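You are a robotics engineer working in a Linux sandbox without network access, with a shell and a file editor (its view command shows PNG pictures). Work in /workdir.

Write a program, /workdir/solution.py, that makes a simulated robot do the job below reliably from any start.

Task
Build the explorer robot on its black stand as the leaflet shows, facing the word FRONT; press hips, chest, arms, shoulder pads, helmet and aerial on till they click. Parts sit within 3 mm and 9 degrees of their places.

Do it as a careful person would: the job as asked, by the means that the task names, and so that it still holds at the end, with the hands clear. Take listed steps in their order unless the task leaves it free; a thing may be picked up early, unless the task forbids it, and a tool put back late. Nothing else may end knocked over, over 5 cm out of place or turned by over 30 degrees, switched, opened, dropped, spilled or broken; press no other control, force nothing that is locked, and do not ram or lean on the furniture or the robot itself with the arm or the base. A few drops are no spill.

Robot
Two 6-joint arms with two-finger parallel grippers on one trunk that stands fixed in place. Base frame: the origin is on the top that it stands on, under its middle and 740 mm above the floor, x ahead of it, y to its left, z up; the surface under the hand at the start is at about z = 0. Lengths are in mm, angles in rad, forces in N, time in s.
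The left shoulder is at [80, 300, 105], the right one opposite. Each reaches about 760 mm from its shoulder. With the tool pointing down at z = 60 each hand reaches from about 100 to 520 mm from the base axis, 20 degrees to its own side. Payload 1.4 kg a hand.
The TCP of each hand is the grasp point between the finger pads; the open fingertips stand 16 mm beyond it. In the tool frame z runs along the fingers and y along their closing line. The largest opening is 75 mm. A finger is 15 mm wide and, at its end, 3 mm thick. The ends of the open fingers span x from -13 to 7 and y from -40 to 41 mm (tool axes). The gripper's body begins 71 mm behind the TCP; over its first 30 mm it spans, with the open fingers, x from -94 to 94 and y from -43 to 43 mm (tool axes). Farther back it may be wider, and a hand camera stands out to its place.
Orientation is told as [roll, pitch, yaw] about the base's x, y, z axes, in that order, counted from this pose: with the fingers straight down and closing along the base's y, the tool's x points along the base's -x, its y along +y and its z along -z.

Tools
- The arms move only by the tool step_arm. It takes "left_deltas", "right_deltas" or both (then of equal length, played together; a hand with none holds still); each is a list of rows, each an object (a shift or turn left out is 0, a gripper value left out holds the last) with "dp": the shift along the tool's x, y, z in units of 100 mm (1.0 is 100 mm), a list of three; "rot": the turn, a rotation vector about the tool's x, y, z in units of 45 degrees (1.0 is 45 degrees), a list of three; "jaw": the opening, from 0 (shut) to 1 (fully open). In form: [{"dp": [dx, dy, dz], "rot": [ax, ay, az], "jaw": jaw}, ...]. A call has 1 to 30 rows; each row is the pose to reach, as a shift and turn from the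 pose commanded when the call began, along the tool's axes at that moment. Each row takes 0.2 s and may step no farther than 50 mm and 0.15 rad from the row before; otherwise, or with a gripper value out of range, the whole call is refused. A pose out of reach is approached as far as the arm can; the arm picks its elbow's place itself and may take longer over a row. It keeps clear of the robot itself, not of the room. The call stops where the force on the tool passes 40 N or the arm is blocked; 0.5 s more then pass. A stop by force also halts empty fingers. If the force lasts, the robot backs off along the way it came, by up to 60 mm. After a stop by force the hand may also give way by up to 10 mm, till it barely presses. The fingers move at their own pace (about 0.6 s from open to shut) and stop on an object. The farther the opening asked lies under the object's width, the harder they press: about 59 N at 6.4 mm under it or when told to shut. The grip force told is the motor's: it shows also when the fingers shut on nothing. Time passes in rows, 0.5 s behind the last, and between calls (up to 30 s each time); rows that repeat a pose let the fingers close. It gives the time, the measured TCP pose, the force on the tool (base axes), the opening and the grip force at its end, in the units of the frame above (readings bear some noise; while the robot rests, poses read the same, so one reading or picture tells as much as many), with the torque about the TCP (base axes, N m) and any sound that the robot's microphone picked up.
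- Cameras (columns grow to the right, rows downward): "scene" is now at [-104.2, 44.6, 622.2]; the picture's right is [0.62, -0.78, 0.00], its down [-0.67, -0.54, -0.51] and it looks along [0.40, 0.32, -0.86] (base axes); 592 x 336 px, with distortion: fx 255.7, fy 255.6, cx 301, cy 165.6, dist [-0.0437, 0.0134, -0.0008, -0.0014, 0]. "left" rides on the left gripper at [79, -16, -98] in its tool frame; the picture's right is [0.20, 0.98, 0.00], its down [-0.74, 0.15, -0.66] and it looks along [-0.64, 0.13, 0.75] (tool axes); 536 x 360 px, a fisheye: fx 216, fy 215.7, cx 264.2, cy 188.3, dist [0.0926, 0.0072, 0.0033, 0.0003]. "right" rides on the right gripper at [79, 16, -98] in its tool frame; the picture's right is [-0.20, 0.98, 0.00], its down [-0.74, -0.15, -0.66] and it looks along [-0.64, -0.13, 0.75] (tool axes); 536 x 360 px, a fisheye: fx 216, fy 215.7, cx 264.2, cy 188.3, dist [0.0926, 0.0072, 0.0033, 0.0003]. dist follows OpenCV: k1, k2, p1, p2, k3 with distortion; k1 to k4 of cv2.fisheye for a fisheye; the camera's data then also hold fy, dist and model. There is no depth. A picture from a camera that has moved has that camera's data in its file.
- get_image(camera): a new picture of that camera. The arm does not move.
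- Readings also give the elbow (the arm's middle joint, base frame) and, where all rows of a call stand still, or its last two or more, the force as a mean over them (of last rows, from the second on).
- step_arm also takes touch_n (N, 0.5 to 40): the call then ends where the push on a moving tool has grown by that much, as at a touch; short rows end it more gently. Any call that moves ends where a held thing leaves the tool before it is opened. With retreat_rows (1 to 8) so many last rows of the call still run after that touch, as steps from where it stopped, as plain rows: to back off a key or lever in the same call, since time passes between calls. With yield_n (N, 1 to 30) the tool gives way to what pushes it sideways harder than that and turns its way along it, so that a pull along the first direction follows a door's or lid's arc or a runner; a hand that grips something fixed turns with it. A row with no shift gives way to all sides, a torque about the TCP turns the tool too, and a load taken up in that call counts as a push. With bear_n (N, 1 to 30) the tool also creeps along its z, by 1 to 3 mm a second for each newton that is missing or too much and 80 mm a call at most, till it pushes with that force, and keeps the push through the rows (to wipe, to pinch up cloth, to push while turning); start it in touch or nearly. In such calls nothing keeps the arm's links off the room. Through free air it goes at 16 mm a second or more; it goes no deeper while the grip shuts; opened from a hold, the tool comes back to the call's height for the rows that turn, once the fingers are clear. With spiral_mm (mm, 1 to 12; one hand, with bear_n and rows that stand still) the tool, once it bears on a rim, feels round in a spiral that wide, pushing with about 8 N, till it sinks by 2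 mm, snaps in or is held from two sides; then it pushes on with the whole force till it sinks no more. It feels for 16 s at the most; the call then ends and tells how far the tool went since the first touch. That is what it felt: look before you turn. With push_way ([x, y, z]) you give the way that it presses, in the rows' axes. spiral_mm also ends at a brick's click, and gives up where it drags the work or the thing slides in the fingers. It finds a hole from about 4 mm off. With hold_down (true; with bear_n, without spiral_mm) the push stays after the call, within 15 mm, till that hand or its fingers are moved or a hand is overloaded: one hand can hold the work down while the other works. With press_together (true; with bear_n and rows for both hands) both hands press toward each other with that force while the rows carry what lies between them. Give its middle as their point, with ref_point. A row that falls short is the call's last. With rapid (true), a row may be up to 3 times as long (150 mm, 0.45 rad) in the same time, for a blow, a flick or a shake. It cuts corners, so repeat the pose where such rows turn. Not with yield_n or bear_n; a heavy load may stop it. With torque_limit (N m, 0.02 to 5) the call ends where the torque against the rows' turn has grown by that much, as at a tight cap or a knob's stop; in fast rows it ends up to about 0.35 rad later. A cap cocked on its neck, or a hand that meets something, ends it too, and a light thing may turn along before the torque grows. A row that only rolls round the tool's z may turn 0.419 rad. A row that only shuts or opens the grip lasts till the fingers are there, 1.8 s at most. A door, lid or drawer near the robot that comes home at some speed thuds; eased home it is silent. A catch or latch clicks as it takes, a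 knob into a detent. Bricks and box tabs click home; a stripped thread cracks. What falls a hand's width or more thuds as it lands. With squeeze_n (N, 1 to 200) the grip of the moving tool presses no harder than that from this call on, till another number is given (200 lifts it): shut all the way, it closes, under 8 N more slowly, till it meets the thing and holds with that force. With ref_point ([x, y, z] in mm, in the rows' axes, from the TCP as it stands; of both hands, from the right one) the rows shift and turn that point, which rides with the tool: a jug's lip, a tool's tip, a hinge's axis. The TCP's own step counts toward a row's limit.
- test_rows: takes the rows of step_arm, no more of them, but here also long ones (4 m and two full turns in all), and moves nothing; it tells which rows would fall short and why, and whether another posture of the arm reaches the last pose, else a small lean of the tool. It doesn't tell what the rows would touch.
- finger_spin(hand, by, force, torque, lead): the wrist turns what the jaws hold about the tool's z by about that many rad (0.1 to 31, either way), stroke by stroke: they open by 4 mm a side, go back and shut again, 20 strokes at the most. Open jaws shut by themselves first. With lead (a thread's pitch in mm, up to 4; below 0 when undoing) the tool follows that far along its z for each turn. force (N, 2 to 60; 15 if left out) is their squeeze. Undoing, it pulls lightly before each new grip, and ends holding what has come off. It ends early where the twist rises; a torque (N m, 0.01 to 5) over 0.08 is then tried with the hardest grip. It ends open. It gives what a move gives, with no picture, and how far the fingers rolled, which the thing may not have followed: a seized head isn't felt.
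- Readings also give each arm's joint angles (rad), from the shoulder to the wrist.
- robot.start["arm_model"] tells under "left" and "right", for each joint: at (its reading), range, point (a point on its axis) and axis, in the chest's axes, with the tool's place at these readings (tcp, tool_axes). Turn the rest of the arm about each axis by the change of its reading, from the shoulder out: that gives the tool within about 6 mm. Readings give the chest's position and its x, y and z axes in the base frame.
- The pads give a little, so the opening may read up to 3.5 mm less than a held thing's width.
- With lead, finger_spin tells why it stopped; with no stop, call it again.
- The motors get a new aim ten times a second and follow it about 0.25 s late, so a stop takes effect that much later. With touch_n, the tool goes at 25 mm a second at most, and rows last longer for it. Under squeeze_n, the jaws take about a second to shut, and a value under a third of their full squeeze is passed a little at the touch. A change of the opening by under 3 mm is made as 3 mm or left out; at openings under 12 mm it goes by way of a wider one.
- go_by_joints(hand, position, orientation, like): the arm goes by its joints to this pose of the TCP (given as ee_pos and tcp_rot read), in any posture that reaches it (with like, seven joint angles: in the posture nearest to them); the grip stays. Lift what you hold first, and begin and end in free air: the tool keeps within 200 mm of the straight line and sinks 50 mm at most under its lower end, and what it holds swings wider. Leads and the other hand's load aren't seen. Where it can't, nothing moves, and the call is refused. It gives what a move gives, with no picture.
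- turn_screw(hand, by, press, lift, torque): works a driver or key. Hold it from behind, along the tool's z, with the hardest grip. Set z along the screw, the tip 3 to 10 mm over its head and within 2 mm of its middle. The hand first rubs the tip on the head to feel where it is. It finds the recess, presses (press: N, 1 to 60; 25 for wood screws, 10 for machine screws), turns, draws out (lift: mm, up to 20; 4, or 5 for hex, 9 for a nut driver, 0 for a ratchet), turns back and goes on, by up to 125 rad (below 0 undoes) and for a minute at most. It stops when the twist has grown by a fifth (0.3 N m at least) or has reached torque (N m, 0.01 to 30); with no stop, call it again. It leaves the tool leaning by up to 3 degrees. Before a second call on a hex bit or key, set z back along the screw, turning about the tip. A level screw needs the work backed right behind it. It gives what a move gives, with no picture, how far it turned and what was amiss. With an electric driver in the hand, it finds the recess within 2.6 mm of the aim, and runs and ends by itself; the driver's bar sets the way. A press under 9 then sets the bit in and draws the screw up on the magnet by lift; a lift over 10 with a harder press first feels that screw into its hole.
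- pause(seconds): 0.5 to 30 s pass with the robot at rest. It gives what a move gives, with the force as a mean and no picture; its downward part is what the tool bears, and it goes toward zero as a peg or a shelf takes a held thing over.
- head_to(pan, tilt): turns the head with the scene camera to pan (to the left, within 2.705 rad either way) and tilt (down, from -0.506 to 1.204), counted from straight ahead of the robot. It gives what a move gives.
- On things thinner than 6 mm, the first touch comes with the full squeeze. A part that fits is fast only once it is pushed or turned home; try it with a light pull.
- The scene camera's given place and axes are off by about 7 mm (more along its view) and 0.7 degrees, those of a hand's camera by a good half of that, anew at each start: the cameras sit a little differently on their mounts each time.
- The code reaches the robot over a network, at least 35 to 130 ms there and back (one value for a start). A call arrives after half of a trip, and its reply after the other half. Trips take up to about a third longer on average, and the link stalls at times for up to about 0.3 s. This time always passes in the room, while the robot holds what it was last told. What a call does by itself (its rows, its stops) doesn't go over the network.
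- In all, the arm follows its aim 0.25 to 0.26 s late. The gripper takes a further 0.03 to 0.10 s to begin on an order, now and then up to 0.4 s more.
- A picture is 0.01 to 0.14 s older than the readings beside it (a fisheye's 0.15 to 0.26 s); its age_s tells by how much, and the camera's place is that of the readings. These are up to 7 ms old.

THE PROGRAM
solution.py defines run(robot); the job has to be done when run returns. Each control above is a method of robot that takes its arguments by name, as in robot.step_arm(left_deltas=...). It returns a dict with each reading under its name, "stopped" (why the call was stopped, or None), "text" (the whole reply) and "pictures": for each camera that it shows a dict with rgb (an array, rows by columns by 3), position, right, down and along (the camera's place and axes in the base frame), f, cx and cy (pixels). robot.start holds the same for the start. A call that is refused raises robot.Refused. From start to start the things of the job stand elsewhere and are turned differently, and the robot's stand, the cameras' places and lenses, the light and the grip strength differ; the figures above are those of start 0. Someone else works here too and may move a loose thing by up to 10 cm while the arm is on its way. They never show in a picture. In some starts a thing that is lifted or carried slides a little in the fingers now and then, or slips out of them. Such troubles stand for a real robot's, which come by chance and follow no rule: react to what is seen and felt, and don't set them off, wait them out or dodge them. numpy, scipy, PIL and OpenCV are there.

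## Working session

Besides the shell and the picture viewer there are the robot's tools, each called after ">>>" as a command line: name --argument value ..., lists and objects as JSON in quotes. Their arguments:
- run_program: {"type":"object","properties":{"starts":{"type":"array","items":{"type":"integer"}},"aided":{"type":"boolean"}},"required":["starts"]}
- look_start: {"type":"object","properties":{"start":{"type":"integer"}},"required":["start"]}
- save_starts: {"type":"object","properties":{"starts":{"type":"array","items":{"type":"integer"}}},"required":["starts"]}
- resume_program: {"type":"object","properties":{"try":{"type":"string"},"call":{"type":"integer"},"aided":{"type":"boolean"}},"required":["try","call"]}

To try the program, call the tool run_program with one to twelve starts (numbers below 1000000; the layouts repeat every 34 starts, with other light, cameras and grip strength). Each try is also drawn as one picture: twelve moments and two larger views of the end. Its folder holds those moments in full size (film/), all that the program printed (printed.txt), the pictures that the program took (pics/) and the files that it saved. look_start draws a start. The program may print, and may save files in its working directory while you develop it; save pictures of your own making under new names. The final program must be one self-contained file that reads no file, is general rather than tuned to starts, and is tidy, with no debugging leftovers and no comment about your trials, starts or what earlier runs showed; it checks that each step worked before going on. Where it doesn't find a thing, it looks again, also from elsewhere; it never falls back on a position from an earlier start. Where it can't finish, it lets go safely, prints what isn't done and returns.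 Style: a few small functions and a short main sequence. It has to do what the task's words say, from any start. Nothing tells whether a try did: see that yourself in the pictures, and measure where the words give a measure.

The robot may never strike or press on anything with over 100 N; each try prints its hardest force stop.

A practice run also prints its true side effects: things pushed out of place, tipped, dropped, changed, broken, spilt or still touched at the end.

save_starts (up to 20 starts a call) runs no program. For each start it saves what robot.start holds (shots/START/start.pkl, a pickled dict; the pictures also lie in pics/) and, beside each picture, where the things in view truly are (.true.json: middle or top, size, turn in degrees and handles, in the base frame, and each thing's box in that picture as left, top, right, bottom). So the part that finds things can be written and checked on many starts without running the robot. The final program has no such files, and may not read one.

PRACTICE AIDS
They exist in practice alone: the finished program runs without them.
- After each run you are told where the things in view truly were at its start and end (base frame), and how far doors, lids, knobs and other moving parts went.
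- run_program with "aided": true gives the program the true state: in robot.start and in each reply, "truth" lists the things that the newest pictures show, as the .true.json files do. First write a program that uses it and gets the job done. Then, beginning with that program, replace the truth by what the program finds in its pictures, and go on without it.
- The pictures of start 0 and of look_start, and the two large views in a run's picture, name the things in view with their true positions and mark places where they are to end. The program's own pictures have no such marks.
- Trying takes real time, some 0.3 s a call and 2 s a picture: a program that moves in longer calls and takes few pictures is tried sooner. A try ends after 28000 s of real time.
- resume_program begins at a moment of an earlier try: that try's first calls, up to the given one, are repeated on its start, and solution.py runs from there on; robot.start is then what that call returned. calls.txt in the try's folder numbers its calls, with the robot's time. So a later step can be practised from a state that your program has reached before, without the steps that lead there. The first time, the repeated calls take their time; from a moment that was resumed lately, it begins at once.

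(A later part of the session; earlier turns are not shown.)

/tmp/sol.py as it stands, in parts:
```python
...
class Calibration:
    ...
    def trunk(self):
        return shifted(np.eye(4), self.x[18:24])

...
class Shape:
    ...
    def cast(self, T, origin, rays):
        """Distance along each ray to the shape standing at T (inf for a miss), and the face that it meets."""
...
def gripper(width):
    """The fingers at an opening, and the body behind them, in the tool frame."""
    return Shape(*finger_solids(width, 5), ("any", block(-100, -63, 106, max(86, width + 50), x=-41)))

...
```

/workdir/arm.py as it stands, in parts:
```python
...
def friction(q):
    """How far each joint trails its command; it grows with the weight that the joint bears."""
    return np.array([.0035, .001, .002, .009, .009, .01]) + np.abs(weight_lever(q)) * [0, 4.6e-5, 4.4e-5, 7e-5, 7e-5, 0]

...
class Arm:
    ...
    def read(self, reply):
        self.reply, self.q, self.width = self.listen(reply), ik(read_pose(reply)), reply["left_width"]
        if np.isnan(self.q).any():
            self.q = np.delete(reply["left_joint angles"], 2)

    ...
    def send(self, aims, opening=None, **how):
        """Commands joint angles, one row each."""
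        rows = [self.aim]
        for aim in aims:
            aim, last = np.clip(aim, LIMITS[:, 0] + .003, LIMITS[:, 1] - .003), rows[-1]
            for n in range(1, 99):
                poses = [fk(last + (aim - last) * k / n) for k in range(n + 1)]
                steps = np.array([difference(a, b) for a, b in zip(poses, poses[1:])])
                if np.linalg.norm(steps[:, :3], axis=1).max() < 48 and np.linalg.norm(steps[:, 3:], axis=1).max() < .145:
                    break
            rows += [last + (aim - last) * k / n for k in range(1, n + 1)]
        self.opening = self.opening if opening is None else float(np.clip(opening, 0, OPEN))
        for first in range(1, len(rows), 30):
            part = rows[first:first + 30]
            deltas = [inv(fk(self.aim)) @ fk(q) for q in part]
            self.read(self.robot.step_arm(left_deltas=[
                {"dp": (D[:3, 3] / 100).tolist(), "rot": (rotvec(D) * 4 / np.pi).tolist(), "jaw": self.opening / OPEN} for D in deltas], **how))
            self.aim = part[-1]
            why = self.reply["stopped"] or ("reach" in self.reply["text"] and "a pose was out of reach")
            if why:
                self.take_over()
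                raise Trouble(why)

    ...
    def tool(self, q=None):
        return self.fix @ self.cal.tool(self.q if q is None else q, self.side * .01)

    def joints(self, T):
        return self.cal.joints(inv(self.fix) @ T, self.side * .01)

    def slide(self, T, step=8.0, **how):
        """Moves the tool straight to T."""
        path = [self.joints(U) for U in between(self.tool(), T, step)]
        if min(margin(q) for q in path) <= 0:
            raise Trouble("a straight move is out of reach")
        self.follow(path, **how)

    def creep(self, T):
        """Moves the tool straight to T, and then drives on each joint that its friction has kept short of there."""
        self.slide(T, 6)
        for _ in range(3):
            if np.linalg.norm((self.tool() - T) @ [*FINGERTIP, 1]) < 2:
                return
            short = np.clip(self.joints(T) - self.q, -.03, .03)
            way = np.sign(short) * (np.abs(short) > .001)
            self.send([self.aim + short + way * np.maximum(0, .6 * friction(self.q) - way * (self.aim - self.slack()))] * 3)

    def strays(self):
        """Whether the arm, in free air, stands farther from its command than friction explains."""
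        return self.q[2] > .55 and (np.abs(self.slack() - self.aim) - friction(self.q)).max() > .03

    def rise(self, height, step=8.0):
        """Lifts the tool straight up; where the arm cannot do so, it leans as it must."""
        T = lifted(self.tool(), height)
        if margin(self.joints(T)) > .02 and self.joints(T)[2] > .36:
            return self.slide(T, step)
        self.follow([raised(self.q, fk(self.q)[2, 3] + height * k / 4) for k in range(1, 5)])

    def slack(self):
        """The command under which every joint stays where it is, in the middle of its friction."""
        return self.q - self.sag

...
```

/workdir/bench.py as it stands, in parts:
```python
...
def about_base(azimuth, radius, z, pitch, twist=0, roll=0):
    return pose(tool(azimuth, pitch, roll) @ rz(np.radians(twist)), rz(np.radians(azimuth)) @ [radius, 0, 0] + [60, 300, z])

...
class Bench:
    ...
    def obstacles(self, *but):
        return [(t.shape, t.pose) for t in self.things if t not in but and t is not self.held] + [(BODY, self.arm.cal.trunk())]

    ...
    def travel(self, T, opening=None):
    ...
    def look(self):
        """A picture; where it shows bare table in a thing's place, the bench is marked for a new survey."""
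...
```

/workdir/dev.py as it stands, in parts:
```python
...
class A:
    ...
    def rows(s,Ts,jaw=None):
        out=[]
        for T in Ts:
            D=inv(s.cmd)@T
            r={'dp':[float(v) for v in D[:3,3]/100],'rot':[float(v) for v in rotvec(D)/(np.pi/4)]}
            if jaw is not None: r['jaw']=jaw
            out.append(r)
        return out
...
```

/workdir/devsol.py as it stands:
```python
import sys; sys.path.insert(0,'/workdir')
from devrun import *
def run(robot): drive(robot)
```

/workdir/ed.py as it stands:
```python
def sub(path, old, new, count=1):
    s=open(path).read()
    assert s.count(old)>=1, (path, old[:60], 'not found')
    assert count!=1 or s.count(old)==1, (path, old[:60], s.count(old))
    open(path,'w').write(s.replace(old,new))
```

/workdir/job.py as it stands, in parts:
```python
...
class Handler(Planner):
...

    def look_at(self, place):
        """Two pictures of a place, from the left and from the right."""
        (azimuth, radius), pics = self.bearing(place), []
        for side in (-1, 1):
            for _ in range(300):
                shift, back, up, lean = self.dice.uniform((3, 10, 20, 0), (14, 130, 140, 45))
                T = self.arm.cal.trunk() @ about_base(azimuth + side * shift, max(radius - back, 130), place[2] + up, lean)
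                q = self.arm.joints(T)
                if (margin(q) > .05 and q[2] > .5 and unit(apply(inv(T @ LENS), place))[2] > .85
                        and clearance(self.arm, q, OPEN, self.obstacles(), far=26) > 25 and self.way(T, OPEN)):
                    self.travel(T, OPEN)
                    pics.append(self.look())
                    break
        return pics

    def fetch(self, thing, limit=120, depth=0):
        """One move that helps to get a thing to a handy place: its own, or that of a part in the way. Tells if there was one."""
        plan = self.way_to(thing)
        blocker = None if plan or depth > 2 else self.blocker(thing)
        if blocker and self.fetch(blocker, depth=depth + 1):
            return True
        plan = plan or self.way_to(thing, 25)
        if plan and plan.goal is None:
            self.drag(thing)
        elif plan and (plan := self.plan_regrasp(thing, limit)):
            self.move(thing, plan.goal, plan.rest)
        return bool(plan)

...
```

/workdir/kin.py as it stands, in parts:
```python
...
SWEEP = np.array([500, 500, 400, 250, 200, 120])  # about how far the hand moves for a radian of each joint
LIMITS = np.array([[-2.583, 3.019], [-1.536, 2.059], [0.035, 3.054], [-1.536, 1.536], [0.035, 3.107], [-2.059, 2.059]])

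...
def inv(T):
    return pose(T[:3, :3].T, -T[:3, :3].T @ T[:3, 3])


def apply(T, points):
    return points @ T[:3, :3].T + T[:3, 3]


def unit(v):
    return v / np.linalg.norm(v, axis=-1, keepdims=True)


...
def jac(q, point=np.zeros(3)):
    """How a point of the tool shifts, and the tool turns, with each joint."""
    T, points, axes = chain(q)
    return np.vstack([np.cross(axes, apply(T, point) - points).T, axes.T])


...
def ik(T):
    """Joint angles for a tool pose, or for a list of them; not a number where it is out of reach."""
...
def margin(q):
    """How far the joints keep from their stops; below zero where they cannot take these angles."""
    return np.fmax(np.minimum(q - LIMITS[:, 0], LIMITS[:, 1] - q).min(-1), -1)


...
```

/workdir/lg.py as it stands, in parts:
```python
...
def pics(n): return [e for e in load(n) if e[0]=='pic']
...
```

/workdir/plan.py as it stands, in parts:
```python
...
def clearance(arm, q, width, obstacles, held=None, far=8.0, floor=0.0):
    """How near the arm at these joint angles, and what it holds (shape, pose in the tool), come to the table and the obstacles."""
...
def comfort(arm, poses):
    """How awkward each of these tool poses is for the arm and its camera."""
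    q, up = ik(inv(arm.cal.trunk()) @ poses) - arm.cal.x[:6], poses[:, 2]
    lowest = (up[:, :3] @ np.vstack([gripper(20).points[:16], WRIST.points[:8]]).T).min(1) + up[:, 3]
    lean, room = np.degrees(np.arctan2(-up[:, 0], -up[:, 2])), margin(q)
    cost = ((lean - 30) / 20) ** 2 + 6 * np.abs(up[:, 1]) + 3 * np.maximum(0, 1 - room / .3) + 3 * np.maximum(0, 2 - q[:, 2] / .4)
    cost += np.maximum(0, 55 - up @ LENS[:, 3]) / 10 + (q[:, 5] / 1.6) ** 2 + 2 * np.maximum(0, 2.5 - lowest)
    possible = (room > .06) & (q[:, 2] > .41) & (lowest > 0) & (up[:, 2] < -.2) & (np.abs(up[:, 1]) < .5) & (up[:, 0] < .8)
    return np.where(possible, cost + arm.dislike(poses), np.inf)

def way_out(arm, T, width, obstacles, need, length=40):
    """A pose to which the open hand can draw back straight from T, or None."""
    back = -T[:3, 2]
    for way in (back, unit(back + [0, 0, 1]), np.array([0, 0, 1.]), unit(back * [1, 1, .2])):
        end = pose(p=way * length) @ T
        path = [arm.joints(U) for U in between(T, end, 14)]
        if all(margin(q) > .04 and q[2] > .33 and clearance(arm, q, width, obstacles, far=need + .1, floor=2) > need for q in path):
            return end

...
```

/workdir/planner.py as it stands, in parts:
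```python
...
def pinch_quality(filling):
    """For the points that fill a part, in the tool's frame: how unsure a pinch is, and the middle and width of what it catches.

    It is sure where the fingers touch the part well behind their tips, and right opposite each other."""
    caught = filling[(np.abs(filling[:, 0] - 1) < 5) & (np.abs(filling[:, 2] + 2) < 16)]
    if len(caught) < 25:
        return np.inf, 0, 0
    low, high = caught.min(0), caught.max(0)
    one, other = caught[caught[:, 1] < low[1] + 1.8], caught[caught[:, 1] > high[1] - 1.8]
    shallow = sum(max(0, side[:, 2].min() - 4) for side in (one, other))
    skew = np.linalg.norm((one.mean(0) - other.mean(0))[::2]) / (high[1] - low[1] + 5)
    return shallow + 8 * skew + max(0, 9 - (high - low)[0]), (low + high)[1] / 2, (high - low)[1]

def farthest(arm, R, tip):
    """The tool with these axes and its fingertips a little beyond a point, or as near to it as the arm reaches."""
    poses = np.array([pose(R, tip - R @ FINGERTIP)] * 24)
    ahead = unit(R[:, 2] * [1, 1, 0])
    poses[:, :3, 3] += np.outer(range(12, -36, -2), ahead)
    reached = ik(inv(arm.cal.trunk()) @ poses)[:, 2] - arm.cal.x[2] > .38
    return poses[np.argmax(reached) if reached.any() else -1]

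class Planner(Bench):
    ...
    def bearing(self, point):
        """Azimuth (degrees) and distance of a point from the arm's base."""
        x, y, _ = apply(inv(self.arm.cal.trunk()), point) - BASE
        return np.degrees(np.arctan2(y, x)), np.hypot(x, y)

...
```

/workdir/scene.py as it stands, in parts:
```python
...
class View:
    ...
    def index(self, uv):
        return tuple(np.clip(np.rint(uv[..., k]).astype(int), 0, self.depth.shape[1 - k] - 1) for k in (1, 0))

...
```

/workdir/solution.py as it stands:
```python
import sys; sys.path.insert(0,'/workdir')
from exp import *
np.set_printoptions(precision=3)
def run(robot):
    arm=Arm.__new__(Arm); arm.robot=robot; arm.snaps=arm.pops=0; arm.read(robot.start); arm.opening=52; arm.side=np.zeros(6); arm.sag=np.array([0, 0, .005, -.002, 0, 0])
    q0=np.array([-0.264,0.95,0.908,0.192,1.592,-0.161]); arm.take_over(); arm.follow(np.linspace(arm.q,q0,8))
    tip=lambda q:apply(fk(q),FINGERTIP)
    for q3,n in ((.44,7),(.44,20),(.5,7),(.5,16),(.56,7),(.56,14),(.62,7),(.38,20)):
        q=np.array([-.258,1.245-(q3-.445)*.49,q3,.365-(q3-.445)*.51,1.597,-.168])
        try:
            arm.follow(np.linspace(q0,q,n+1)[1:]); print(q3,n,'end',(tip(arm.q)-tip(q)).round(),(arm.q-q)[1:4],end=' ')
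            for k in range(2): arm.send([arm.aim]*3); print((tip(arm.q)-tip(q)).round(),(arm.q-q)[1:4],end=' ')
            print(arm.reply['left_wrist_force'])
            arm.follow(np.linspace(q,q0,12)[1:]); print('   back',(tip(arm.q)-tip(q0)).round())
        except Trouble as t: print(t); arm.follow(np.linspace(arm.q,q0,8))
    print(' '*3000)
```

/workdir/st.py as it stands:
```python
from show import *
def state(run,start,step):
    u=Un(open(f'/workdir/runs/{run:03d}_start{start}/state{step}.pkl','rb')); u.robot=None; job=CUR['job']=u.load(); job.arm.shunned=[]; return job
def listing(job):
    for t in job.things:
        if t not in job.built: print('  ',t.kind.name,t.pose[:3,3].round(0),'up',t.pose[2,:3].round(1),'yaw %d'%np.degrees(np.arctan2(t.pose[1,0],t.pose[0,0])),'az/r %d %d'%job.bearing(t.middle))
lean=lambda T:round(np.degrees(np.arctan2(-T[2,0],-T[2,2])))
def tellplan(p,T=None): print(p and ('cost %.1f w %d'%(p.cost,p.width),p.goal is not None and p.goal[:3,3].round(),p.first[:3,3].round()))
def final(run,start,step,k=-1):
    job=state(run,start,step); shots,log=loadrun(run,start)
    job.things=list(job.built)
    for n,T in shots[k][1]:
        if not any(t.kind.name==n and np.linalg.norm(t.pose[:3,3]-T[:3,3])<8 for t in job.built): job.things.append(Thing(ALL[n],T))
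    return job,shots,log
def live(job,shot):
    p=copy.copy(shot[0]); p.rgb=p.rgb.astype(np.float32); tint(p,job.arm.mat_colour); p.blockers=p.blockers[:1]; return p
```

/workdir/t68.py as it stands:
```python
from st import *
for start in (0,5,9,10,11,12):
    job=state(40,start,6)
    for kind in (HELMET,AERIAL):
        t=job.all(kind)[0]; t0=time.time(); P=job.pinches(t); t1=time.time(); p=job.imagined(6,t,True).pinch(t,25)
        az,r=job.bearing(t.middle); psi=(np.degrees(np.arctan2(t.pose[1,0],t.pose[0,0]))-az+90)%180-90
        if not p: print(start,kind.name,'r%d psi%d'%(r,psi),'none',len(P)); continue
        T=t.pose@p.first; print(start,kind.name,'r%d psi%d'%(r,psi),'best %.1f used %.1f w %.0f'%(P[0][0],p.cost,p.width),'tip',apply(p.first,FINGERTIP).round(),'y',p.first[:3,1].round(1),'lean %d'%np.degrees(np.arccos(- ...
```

```bash
cd /workdir; sed 's/  */ /g' runs/050_start12/printed.txt | cut -c1-250
```

```text
0.44 7 end [ 7. 4. 33.] [-0.031 -0.001 -0.049] [ -5. 1. -16.] [-0.005 0.048 -0.009] [ -9. -0. -27.] [-0.003 0.068 -0.007] [-8.9, -2.5, -1.8]
 back [2. 1. 1.]
0.44 20 end [-2. 0. -4.] [-0.014 0.038 -0.017] [-2. 0. -4.] [-0.01 0.03 -0.012] [-2. 0. -4.] [-0.011 0.031 -0.013] [-2.1, -0.5, 0.1]
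 back [ 1. 1. -2.]
0.5 7 end [-1. 0. 2.] [-0.023 0.042 -0.024] [-1. 0. 1.] [-0.012 0.024 -0.014] [-0. 0. 1.] [-0.012 0.023 -0.014] [-2.4, -0.2, -0.3]
 back [-1. -1. -8.]
0.5 16 end [-1. -1. -2.] [-0.012 0.028 -0.016] [-1. -1. -2.] [-0.013 0.031 -0.018] [-1. -1. -1.] [-0.011 0.028 -0.016] [-2.7, -0.8, -0.1]
 back [-0. -0. -6.]
0.56 7 end [-1. -0. -5.] [0.005 0.001 0.003] [-1. -0. -5.] [ 0.007 -0.002 0.004] [-1. -0. -5.] [ 0.006 -0.001 0.004] [-1.5, -0.1, 0.1]
 back [-1. -1. -6.]
0.56 14 end [ 1. -0. -0.] [ 0.007 -0.013 0.006] [ 1. -0. -0.] [ 0.007 -0.013 0.006] [ 1. -0. -0.] [ 0.008 -0.015 0.007] [-3.4, -0.5, 0.0]
 back [-1. -1. -6.]
0.62 7 end [-0. -0. -5.] [ 0.009 -0.004 0.003] [-0. -0. -5.] [ 0.009 -0.005 0.003] [ 0. -0. -5.] [ 0.01 -0.007 0.004] [-2.5, -0.5, -0.3]
 back [ 0. -1. -5.]
0.38 20 end [-10. -3. -26.] [-0.054 0.168 -0.058] [-12. -4. -32.] [-0.056 0.185 -0.061] [-12. -4. -32.] [-0.055 0.183 -0.061] [-19.3, -4.9, 4.2]
 back [ 1. -0. 1.]
 
```

```bash
cd /workdir; python3 - <<'E'
from ed import sub
sub('kin.py','[0.035, 3.054]','[0.42, 3.054]')
sub('kin.py','LIMITS = np.array(','# The elbow is kept off its full stretch, where the arm does not follow its rows.\nLIMITS = np.array(')
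sub('arm.py','''                if np.linalg.norm(steps[:, :3], axis=1).max() < 48 and np.linalg.norm(steps[:, 3:], axis=1).max() < .145:
''','''                gentle = min(aim[2], last[2]) > .65 or abs(aim[2] - last[2]) < .035 * n
                if gentle and np.linalg.norm(steps[:, :3], axis=1).max() < 48 and np.linalg.norm(steps[:, 3:], axis=1).max() < .145:
''')
s=open('arm.py').read(); i=s.index('    def creep('); j=s.index('    def strays(')
s=s[:i]+'''    def creep(self, T):
        """Moves the tool straight to T; then the base and the shoulder make up for what the fingertips are off."""
        self.slide(T, 6)
        for _ in range(3):
            J = self.cal.trunk()[:3, :3] @ jac(self.q, FINGERTIP)[:3] * [1, 1, 0, 0, 0, 0]
            short = np.linalg.pinv(J) @ (apply(T, FINGERTIP) - apply(self.tool(), FINGERTIP))
            way = np.sign(short) * (np.abs(short) > .003)
            if not way.any():
                return
            slip = np.maximum(0, .6 * friction(self.q) - way * (self.aim - self.slack()))
            self.send([self.aim + way * (np.minimum(np.abs(short), .015) + slip)] * 3)

'''+s[j:]
open('arm.py','w').write(s)
sub('arm.py','if margin(self.joints(T)) > .02 and self.joints(T)[2] > .36:','if margin(self.joints(T)) > .02:')
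sub('plan.py',' + 3 * np.maximum(0, 2 - q[:, 2] / .4)','')
sub('plan.py',' & (q[:, 2] > .41)','')
sub('plan.py',' and q[2] > .33','')
sub('job.py','margin(q) > .05 and q[2] > .5 and','margin(q) > .1 and')
sub('planner.py','reached = ik(inv(arm.cal.trunk()) @ poses)[:, 2] - arm.cal.x[2] > .38','reached = margin(ik(inv(arm.cal.trunk()) @ poses) - arm.cal.x[:6]) > .065')
s=open('planner.py').read(); i=s.index('    caught = filling['); j=s.index('def farthest')
s=s[:i]+'''    (tip, back, front, *_), (x, y, z) = FINGER[0], filling.T
    depth = np.min([tip - z, front - x, (x - back + .95 * (tip - z)) / 1.38, z + 25], 0)
    if (depth > 0).sum() < 25:
        return np.inf, 0, 0
    low, high = y[depth > 0].min(), y[depth > 0].max()
    sides = [(depth > 0) & (np.abs(y - end) < 1.8) for end in (low, high)]
    shallow = sum(max(0, 8 - depth[side].max()) for side in sides)
    skew = np.linalg.norm((filling[sides[0]].mean(0) - filling[sides[1]].mean(0))[::2]) / (high - low + 5)
    return 1.3 * shallow + 8 * skew, (low + high) / 2, high - low

'''+s[j:]
open('planner.py','w').write(s)
E
sed -i 's/well behind their tips/well inside their edges/' planner.py; python3 t68.py; python3 show.py 48:12 37 38 39 40 41 42
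```

```text
0 helmet r724 psi6 best 11.1 used 11.1 w 16 tip [-4. -4. 31.] y [ 0.1 -1.  -0.3] lean 61 q3 0.52 1.1s 1.1s
0 aerial r700 psi37 best 4.0 used 9.5 w 6 tip [-20.   4.  15.] y [-0.4 -0.7 -0.6] lean 61 q3 0.49 0.9s 0.9s
5 helmet r689 psi74 best 2.3 used 2.3 w 33 tip [-1.  3. 11.] y [-1.  -0.1 -0. ] lean 52 q3 0.56 1.2s 1.2s
5 aerial r708 psi-10 best 0.7 used 0.7 w 5 tip [16.  1. 17.] y [ 0.1 -1.  -0.1] lean 52 q3 0.55 0.8s 0.8s
9 helmet r744 psi47 best 16.7 used 17.9 w 28 tip [-6. -5. 30.] y [-0.3 -0.8 -0.6] lean 65 q3 0.53 0.9s 0.8s
9 aerial r707 psi67 best 2.0 used 5.6 w 5 tip [-20.   8.  15.] y [-0.7 -0.5 -0.6] lean 62 q3 0.49 0.5s 0.8s
10 helmet r647 psi51 best 0.2 used 0.2 w 38 tip [-8.  8. 11.] y [-0.8 -0.6 -0. ] lean 48 q3 0.82 1.6s 1.7s
10 aerial r734 psi37 best 9.2 used 11.4 w 7 tip [20.  2. 19.] y [-0.2 -0.9 -0.4] lean 58 q3 0.53 0.7s 0.7s
11 helmet r618 psi78 best 0.8 used 0.8 w 32 tip [-1. 11. 14.] y [-1.  -0.1 -0. ] lean 49 q3 1.17 1.8s 1.7s
11 aerial r741 psi15 best 5.5 used 5.5 w 5 tip [16.  0. 17.] y [ 0.3 -0.9 -0.4] lean 59 q3 0.49 0.4s 0.4s
12 helmet r697 psi43 best 7.2 used 7.2 w 39 tip [-1.  0. 17.] y [-0.6 -0.8 -0.1] lean 54 q3 0.51 1.1s 1.3s
12 aerial r694 psi71 best 2.5 used 11.9 w 5 tip [-16.   4.  16.] y [-0.8 -0.2 -0.6] lean 63 q3 0.49 1.1s 1.0s
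44
```

View /workdir/v/a.png

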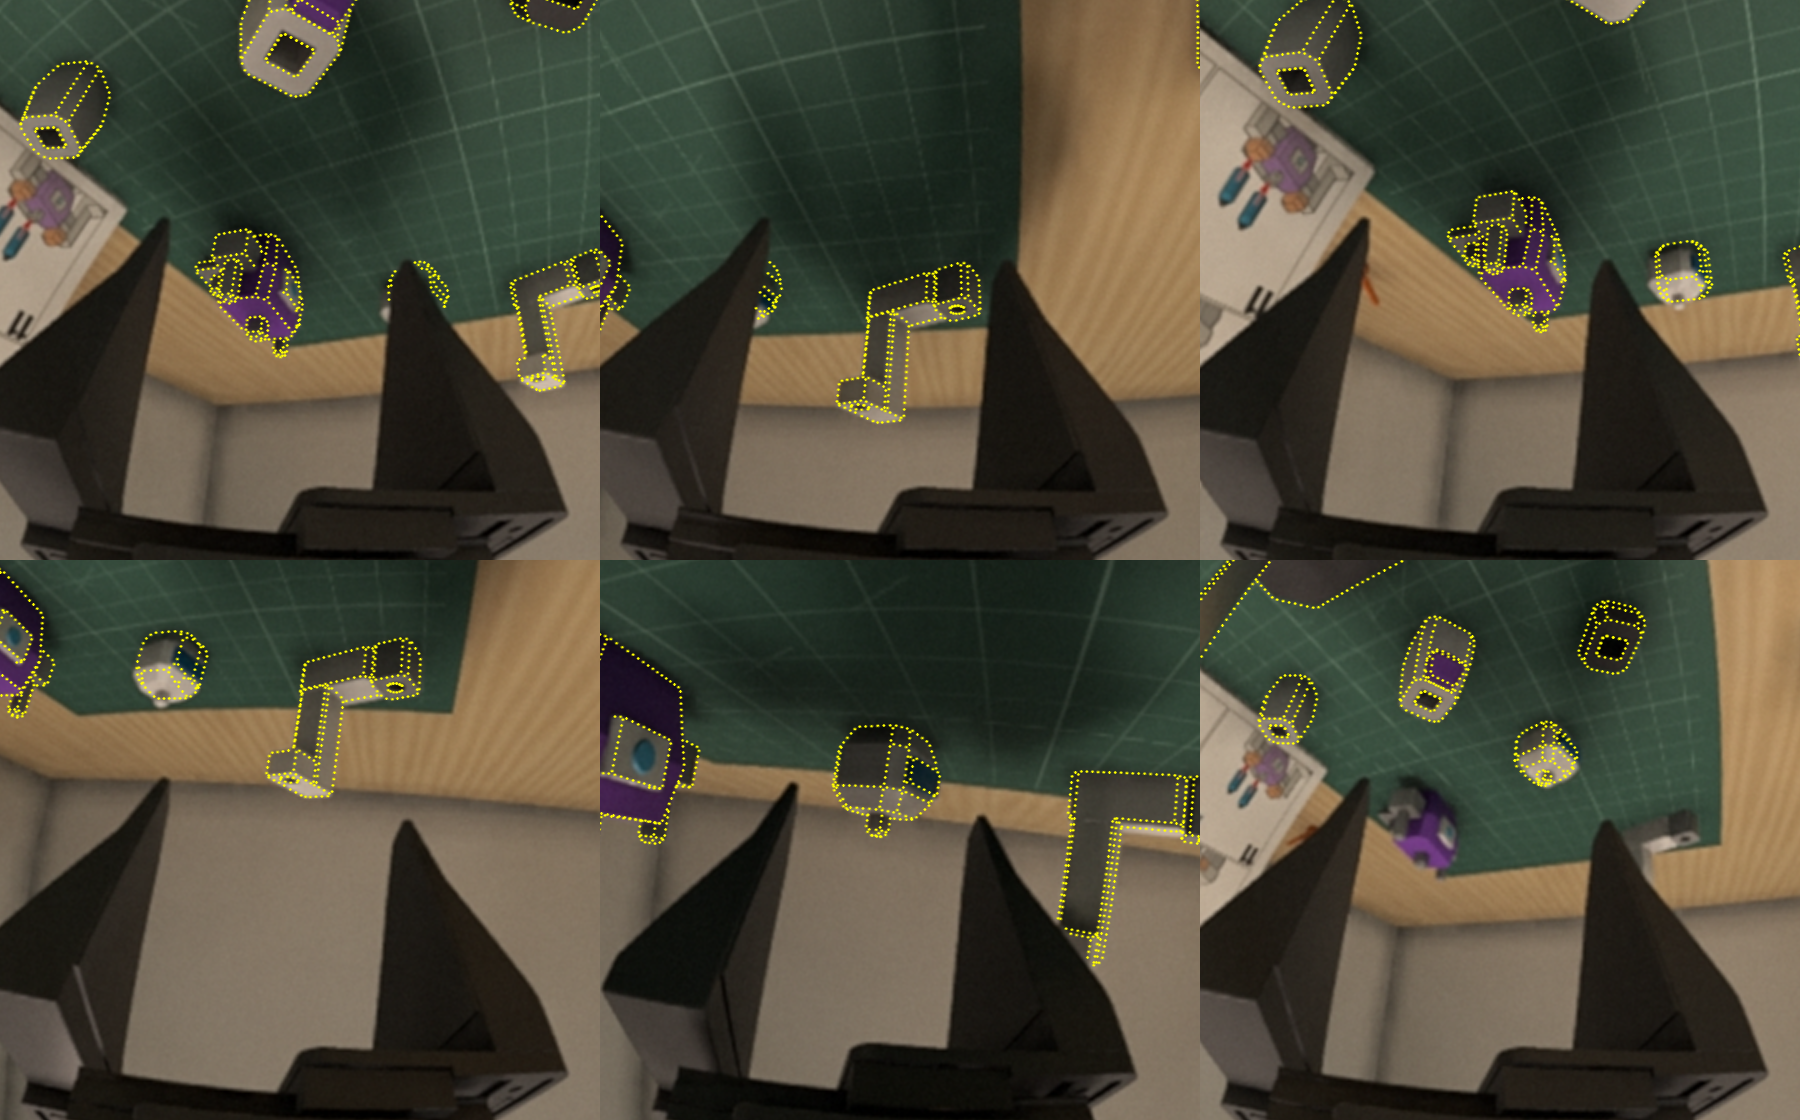

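```bash
cd /workdir; python3 - <<'E'
s=open('job.py').read(); i=s.index('    def look_at('); j=s.index('    def fetch(')
s=s[:i]+'''    def hidden(self, T, place):
        """The share of a place and its surroundings that the fingers or things hide from the camera of the tool at T."""
        eye = (T @ LENS)[:3, 3]
        rays = place + np.vstack([0 * Z, 18 * np.eye(3), -18 * np.eye(3)]) - eye
        nearest = np.min([shape.cast(U, eye, unit(rays))[0] for shape, U in [(gripper(OPEN), T), *self.obstacles()[:-1]]], 0)
        return np.mean(nearest < np.linalg.norm(place - eye) - 35)

    def look_at(self, place):
        """Two pictures of a place, from the left and from the right."""
        arm, (azimuth, radius), pics = self.arm, self.bearing(place), []
        for side in (-1, 1):
            poses = [arm.cal.trunk() @ about_base(azimuth + side * shift, max(radius - back, 130), place[2] + up, lean)
                     for shift, back, up, lean in self.dice.uniform((2, 10, 20, 0), (14, 130, 140, 45), (300, 4))]
            poses = [T for T in poses if margin(arm.joints(T)) > .1 and unit(apply(inv(T @ LENS), place))[2] > .85]
            free = (T for T in sorted(poses, key=lambda T: self.hidden(T, place))
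                    if clearance(arm, arm.joints(T), OPEN, self.obstacles(), far=26) > 25)
            for T in itertools.islice(free, 4):
                if self.way(T, OPEN):
                    self.travel(T, OPEN)
                    pics.append(self.look())
                    break
        return pics

'''+s[j:]
open('job.py','w').write(s)
E
cat > t74.py <<'E'
from st import *
for start in (0,9,12):
    job=state(40,start,6); job.look=lambda:0
    for kind in (HELMET,AERIAL,TANK):
        t=job.all(kind)[0]; t0=time.time()
        job.travel=lambda T,o:print(kind.name,job.hidden(T,t.middle),np.linalg.norm((T@LENS)[:3,3]-t.middle).round(),end=' | ')
        job.look_at(t.middle); print('%.1fs'%(time.time()-t0))
E
python3 t74.py; cp devsol.py solution.py
```

```text
helmet 0.0 302.0 | helmet 0.0 245.0 | 0.7s
aerial 0.0 262.0 | aerial 0.0 304.0 | 0.6s
tank 0.0 240.0 | tank 0.0 201.0 | 0.9s
helmet 0.0 259.0 | 0.4s
aerial 0.0 276.0 | aerial 0.0 283.0 | 0.6s
tank 0.0 272.0 | tank 0.0 301.0 | 0.9s
helmet 0.0 298.0 | helmet 0.0 277.0 | 0.6s
aerial 0.0 301.0 | 0.4s
tank 0.0 311.0 | tank 0.0 201.0 | 0.9s
```

```bash
cd /workdir; python3 - <<'E'
from ed import sub
sub('job.py','key=lambda T: self.hidden(T, place))','key=lambda T: self.hidden(T, place) + np.linalg.norm((T @ LENS)[:3, 3] - place) / 1000)')
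sub('job.py','self.dice.uniform((2, 10, 20, 0)','self.dice.uniform((4, 10, 20, 0)')
E
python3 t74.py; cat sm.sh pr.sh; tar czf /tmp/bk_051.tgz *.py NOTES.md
```

```text
helmet 0.0 273.0 | helmet 0.0 248.0 | 0.5s
aerial 0.0 305.0 | 0.4s
tank 0.0 181.0 | tank 0.0 171.0 | 1.1s
helmet 0.0 256.0 | 0.3s
aerial 0.0 292.0 | aerial 0.0 284.0 | 0.6s
tank 0.0 190.0 | tank 0.0 168.0 | 1.3s
helmet 0.0 264.0 | helmet 0.0 279.0 | 0.6s
aerial 0.0 302.0 | 0.5s
tank 0.0 181.0 | tank 0.0 171.0 | 1.0s
#!/bin/bash
# summary of a run: sm.sh RUN
for d in /workdir/runs/$(printf %03d $1)_start*; do echo "== ${d##*start}"; grep -E "^(step|[0-9]+ |Trace|[A-Za-z]*Error|not done|Not done)" $d/printed.txt | cut -c1-100 | uniq -c | awk '$2~/^[0-9]+$/{sub(/\)/,"",$(NF-4)); printf "%s:%s ", $2, $(NF-4); next}{n=$1; $1=""; print "\n   " $0 (n>1?" x" n:"")}END{print ""}'; done
#!/bin/bash
# compact print of a run's log: pr.sh RUN [from-regex] [start] [to-regex]
f=$(ls -d /workdir/runs/$(printf %03d $1)_start${3}*|head -1)/printed.txt
sed -n "/${2:-.}/,/${4:-NEVER}/p" $f | sed 's/  */ /g; s/\[ /[/g; s/ \]/]/g; s/\(\[[^]]*\]\)/\1/g; s/\([0-9]\.[0-9]\)[0-9]\{2,\}/\1/g' | python3 -c "
import sys,re
for l in sys.stdin:
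    l=re.sub(r'\[([^\]\']*)\]',lambda m:'['+' '.join(('%.1f'%float(x)).replace('-0.0','0').replace('.0','') for x in m.group(1).split())+']' if re.fullmatch(r'[-0-9. e]*',m.group(1)) else m.group(0),l.rstrip())
    if l: print(l[:170])"
```

>>> run_program --starts '[0,9,10,12]' --aided true

```text
start 0: the program ran to its end; ended at 1929 s after 910 calls; force stops 0; side effects: none; picture: runs/051_start0/film.png
truly, at the start (base frame, mm): purple boot middle [432.0, 398.0, 8.0], turned -150.0 degrees; white shin middle [371.0, 360.0, 22.0], turned -132.0 degrees; grey thigh middle [486.0, 357.0, 18.0], turned 178.0 degrees; purple boot middle [256.0, 282.0, 8.0], turned -158.0 degrees; white shin middle [322.0, 179.0, 22.0], turned -136.0 degrees; grey thigh middle [411.0, 103.0, 18.0], turned -113.0 degrees; black waist middle [532.0, 445.0, 8.0], turned -150.0 degrees; blue air tank middle [335.0, 97.0, 23.0], turned -137.0 degrees; blue air tank middle [266.0, 46.0, 23.0], turned -163.0 degrees; grey backpack middle [200.0, 112.0, 11.0], turned -136.0 degrees; flag middle [236.0, -78.0, 47.0], turned -135.0 degrees; yellow lantern middle [202.0, -21.0, 33.0], turned -135.0 degrees; white hip block middle [426.0, 515.0, 25.0], turned -114.0 degrees; purple chest middle [637.0, 381.0, 29.0], turned -147.0 degrees; white arm middle [512.0, 569.0, 38.0], turned -129.0 degrees; white arm middle [96.0, 132.0, 38.0], turned -163.0 degrees
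truly, at the end (base frame, mm): purple boot middle [411.0, 238.0, 24.0], turned -135.0 degrees; white shin middle [415.0, 234.0, 54.0], turned -135.0 degrees; grey thigh middle [416.0, 233.0, 94.0], turned 136.0 degrees; purple boot middle [441.0, 268.0, 24.0], turned -135.0 degrees; white shin middle [445.0, 263.0, 54.0], turned -135.0 degrees; grey thigh middle [446.0, 262.0, 94.0], turned -135.0 degrees; black waist middle [431.0, 248.0, 140.0], turned -134.0 degrees; blue air tank middle [335.0, 97.0, 23.0], turned -137.0 degrees; blue air tank middle [266.0, 46.0, 23.0], turned -163.0 degrees; grey backpack middle [200.0, 112.0, 11.0], turned -136.0 degrees; flag middle [236.0, -78.0, 47.0], turned -135.0 degrees; yellow lantern middle [202.0, -21.0, 33.0], turned -135.0 degrees; white hip block middle [430.0, 249.0, 137.0], turned -135.0 degrees; purple chest middle [439.0, 239.0, 178.0], turned -136.0 degrees; white arm middle [463.0, 441.0, 38.0], turned -136.0 degrees; white arm middle [96.0, 132.0, 38.0], turned -163.0 degrees
.05  0.91  2.13  0.4  -0.3   0.67]
  H 0.37 228.0
  seen right arm 0.21 [-2.34 -1.62  0.   -0.    0.   -0.09]
  plan -0.18773398 w 18 lean 28.0
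  seen right arm 0.2 [ 0.04 -0.07  0.   -0.    0.    0.07]
  gripped -0.6 share 0.2 in hand [-1.33  1.5   1.56  1.05 -0.16  1.57]
  H 0.32 235.4
  seen right arm 0.23 [-0.59 -0.83  0.   -0.    0.    1.98]
  plan -0.17105119 w 18 lean 28.0
  seen right arm 0.25 [-0.06  0.01  0.   -0.    0.   -0.02]
  gripped -0.6 share 0.22 in hand [-2.41  1.53  1.71  0.55 -0.33  0.93]
  H 0.34 233.2
  seen right arm 0.16 [-1.53 -0.65  0.   -0.    0.    0.5 ]
  plan -0.18197332 w 18 lean 28.0
  seen right arm 0.24 [-0.07  0.02  0.   -0.    0.   -0.04]
  gripped -0.6 share 0.25 in hand [-1.99  1.44  1.49  0.44 -0.26  0.72]
  H 0.36 231.9
  seen right arm 0.24 [-1.11 -1.79  0.    0.    0.    1.  ]
step 10: the right arm cannot be brought to its place
not mounted: right arm, left arm, shoulder pad, shoulder pad, backpack, tank, tank, helmet, aerial, flag, lantern

start 9: the program ran to its end; ended at 1702 s after 657 calls; force stops 0; side effects: none; picture: runs/051_start9/film.png
truly, at the start (base frame, mm): purple boot middle [328.0, 375.0, 8.0], turned -150.0 degrees; white shin middle [533.0, 204.0, 22.0], turned -144.0 degrees; grey thigh middle [478.0, 352.0, 18.0], turned -120.0 degrees; purple boot middle [313.0, 193.0, 8.0], turned -114.0 degrees; white shin middle [281.0, 286.0, 22.0], turned -155.0 degrees; grey thigh middle [380.0, 89.0, 18.0], turned -129.0 degrees; black waist middle [529.0, 475.0, 8.0], turned -165.0 degrees; blue air tank middle [290.0, 91.0, 23.0], turned -111.0 degrees; blue air tank middle [298.0, 47.0, 23.0], turned -165.0 degrees; grey backpack middle [259.0, 132.0, 11.0], turned -162.0 degrees; flag middle [236.0, -78.0, 47.0], turned -135.0 degrees; yellow lantern middle [202.0, -21.0, 33.0], turned -135.0 degrees; white hip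 block middle [376.0, 460.0, 25.0], turned -171.0 degrees; purple chest middle [645.0, 343.0, 29.0], turned -149.0 degrees; white arm middle [448.0, 500.0, 38.0], turned -133.0 degrees; white arm middle [122.0, 101.0, 38.0], turned -157.0 degrees
truly, at the end (base frame, mm): purple boot middle [411.0, 238.0, 24.0], turned -135.0 degrees; white shin middle [415.0, 233.0, 54.0], turned -134.0 degrees; grey thigh middle [416.0, 233.0, 94.0], turned -136.0 degrees; purple boot middle [441.0, 268.0, 24.0], turned -135.0 degrees; white shin middle [445.0, 264.0, 54.0], turned -135.0 degrees; grey thigh middle [446.0, 262.0, 94.0], turned -135.0 degrees; black waist middle [431.0, 248.0, 140.0], turned 43.0 degrees; blue air tank middle [290.0, 91.0, 23.0], turned -111.0 degrees; blue air tank middle [298.0, 47.0, 23.0], turned -165.0 degrees; grey backpack middle [259.0, 132.0, 11.0], turned -162.0 degrees; flag middle [236.0, -78.0, 47.0], turned -135.0 degrees; yellow lantern middle [202.0, -21.0, 33.0], turned -135.0 degrees; white hip block middle [430.0, 249.0, 137.0], turned -135.0 degrees; purple chest middle [439.0, 239.0, 178.0], turned -135.0 degrees; white arm middle [452.0, 296.0, 155.0], turned -135.0 degrees; white arm middle [122.0, 101.0, 38.0], turned -157.0 degrees
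 the other arm); the commanded pose is now the measured one
found 23 missing [] [('stand', 421.0, 248.0, [0.0, -0.0, 1.0])]
step 10: stopped in row 28 (left hand): the arm was blocked (arm near the other arm); the commanded pose is now the measured one
found 23 missing [] []
step 10: stopped in row 24 (left hand): the arm was blocked (arm near the other arm); the commanded pose is now the measured one
found 23 missing [] [('stand', 421.0, 248.0, [0.0, -0.0, 1.0]), ('right arm', 606.0, 898.0, [0.0, -0.0, 1.0])]
step 10: the right arm cannot be brought to its place
found 23 missing [] [('right arm', 549.0, -189.0, [0.0, 0.0, 1.0])]
step 10: the right arm cannot be brought to its place
found 23 missing [] [('stand', 421.0, 248.0, [0.0, -0.0, 1.0])]
step 10: stopped in row 21 (left hand): the arm was blocked (arm near the other arm); the commanded pose is now the measured one
not mounted: right arm, left arm, shoulder pad, shoulder pad, backpack, tank, tank, helmet, aerial, flag, lantern

start 10: the program ran to its end; ended at 918 s after 419 calls; force stops 0; side effects: none; picture: runs/051_start10/film.png
truly, at the start (base frame, mm): purple boot middle [463.0, 385.0, 8.0], turned -104.0 degrees; white shin middle [558.0, 214.0, 22.0], turned -97.0 degrees; grey thigh middle [545.0, 279.0, 18.0], turned -134.0 degrees; purple boot middle [226.0, 237.0, 8.0], turned -130.0 degrees; white shin middle [361.0, 167.0, 22.0], turned -129.0 degrees; grey thigh middle [408.0, 135.0, 18.0], turned -137.0 degrees; black waist middle [519.0, 322.0, 8.0], turned -152.0 degrees; blue air tank middle [387.0, 39.0, 23.0], turned -118.0 degrees; blue air tank middle [323.0, 84.0, 23.0], turned -155.0 degrees; grey backpack middle [248.0, 100.0, 11.0], turned -148.0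 degrees; flag middle [236.0, -78.0, 47.0], turned -135.0 degrees; yellow lantern middle [202.0, -21.0, 33.0], turned -135.0 degrees; white hip block middle [377.0, 434.0, 25.0], turned -153.0 degrees; purple chest middle [632.0, 370.0, 29.0], turned -119.0 degrees; white arm middle [613.0, 484.0, 38.0], turned -145.0 degrees; white arm middle [102.0, 107.0, 38.0], turned -140.0 degrees
truly, at the end (base frame, mm): blue air tank middle [387.0, 39.0, 23.0], turned -118.0 degrees; blue air tank middle [323.0, 84.0, 23.0], turned -155.0 degrees; grey backpack middle [248.0, 100.0, 11.0], turned -148.0 degrees; flag middle [236.0, -78.0, 47.0], turned -135.0 degrees; yellow lantern middle [202.0, -21.0, 33.0], turned -135.0 degrees; purple chest middle [439.0, 239.0, 178.0], turned -135.0 degrees; white arm middle [451.0, 297.0, 155.0], turned -135.0 degrees; white arm middle [102.0, 107.0, 38.0], turned -140.0 degrees; orange shoulder pad middle [189.0, 208.0, 8.0], turned -112.0 degrees; white helmet middle [262.0, 434.0, 19.0], turned -62.0 degrees; orange aerial middle [407.0, 358.0, 8.0], turned -81.0 degrees; leaflet middle [671.0, 120.0, 133.0], turned -133.0 degrees
1.39 -12.67] [-2.4  0.2 -0.8]
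  H 0.26 44.1
  WHOLE 0.23 36.2 [0.08 0.11 1.52]
  S 0.22 40.8 [-0.02  1.42  0.06] at [ -3.52  -0.27 -15.3 ] rot [-2.74  1.66  0.14]
  down [-1.92  0.62 -2.47] [1.9 0.1 1.4] rot [0.39 1.18 0.3 ]
  mounted 0.0 [  0.   0. -12.   0.   0.   0.]
step 10: the right arm is not home
found 22 missing ['right arm'] [('stand', 422.0, 254.0, [0.0, -0.0, 1.0])]
step 10: no right arm is to be seen
found 23 missing [] [('stand', 417.0, 260.0, [0.0, -0.0, 1.0]), ('right arm', 508.0, -216.0, [0.0, -1.0, -0.0])]
  STRAYS [-0.01 -0.08 -0.01 -0.02 -0.02  0.  ]
found 22 missing ['right arm'] []
step 10: the right arm is not where it was
step 10: a pose was out of reach
step 10: a pose was out of reach
step 10: a pose was out of reach
step 10: a pose was out of reach
step 10: a pose was out of reach
step 10: a pose was out of reach
step 10: a pose was out of reach
not mounted: right arm, left arm, shoulder pad, shoulder pad, backpack, tank, tank, helmet, aerial, flag, lantern

start 12: the program ran to its end; ended at 2272 s after 908 calls; force stops 0; side effects: none; picture: runs/051_start12/film.png
truly, at the start (base frame, mm): purple boot middle [295.0, 413.0, 8.0], turned -121.0 degrees; white shin middle [506.0, 337.0, 22.0], turned -103.0 degrees; grey thigh middle [571.0, 258.0, 18.0], turned -163.0 degrees; purple boot middle [280.0, 203.0, 8.0], turned -103.0 degrees; white shin middle [311.0, 270.0, 22.0], turned -121.0 degrees; grey thigh middle [331.0, 118.0, 18.0], turned -148.0 degrees; black waist middle [464.0, 412.0, 8.0], turned -168.0 degrees; blue air tank middle [351.0, 59.0, 23.0], turned -161.0 degrees; blue air tank middle [271.0, 17.0, 23.0], turned -115.0 degrees; grey backpack middle [249.0, 123.0, 11.0], turned -126.0 degrees; flag middle [236.0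, -78.0, 47.0], turned -135.0 degrees; yellow lantern middle [202.0, -21.0, 33.0], turned -135.0 degrees; white hip block middle [410.0, 530.0, 25.0], turned -121.0 degrees; purple chest middle [680.0, 358.0, 29.0], turned -144.0 degrees; white arm middle [607.0, 548.0, 38.0], turned -112.0 degrees; white arm middle [147.0, 100.0, 38.0], turned -124.0 degrees
truly, at the end (base frame, mm): purple boot middle [441.0, 268.0, 24.0], turned -135.0 degrees; white shin middle [445.0, 263.0, 54.0], turned -135.0 degrees; purple boot middle [411.0, 238.0, 24.0], turned -135.0 degrees; white shin middle [415.0, 233.0, 54.0], turned -135.0 degrees; grey thigh middle [417.0, 232.0, 94.0], turned -136.0 degrees; blue air tank middle [351.0, 59.0, 23.0], turned -161.0 degrees; blue air tank middle [271.0, 17.0, 23.0], turned -115.0 degrees; grey backpack middle [249.0, 123.0, 11.0], turned -126.0 degrees; flag middle [236.0, -78.0, 47.0], turned -135.0 degrees; yellow lantern middle [202.0, -21.0, 33.0], turned -135.0 degrees; white hip block middle [430.0, 249.0, 137.0], turned -135.0 degrees; purple chest middle [439.0, 239.0, 178.0], turned -135.0 degrees; white arm middle [471.0, 433.0, 38.0], turned -141.0 degrees; white arm middle [147.0, 100.0, 38.0], turned -124.0 degrees; orange shoulder pad middle [258.0, 311.0, 8.0], turned -134.0 degrees; orange shoulder pad middle [192.0, 271.0, 8.0], turned -155.0 degrees
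sing [] []
  plan 16.560905 w 35 lean 44.0
  other rest 0.07 0.05 [-0.  0.  1.]
  seen right arm 0.07 [ 0.31 -0.87 -0.    0.   -0.   -0.49]
  gripped -1.7 share 0.17 in hand [ 0.36  0.26  2.42  1.01 -0.08  1.15]
  H 0.22 282.0
  WHOLE 0.06 12.7 [-0.   -0.01 -0.04]
step 10: the figure is not where it was
found 23 missing [] []
found 23 missing [] [('aerial', 762.0, 257.0, [-0.0, 0.0, 1.0])]
  pinch aerial 23.85 tilt -0.58 tip z 17.29 4.72 0.0 by 126.0 miss [-2.98 -3.01 -7.3 ]
  STRAYS [-0.   -0.05  0.06 -0.04 -0.01  0.01]
found 23 missing [] [('aerial', 765.0, 257.0, [-0.0, -0.0, 1.0])]
  plan 17.64978 w 18 lean 60.0
  other rest 0.08 0.07 [-0. -0.  1.]
  seen right arm 0.08 [ 1.18  3.17 -0.    0.   -0.    3.85]
  gripped -0.7 share 0.17 in hand [ 4.49  1.91  2.42 -0.6   0.    0.53]
  H 0.19 258.0
  WHOLE 0.04 2.5 [ 0.   -0.    0.03]
step 10: the figure is not where it was
not mounted: right arm, left arm, shoulder pad, shoulder pad, backpack, tank, tank, helmet, aerial, flag, lantern
```

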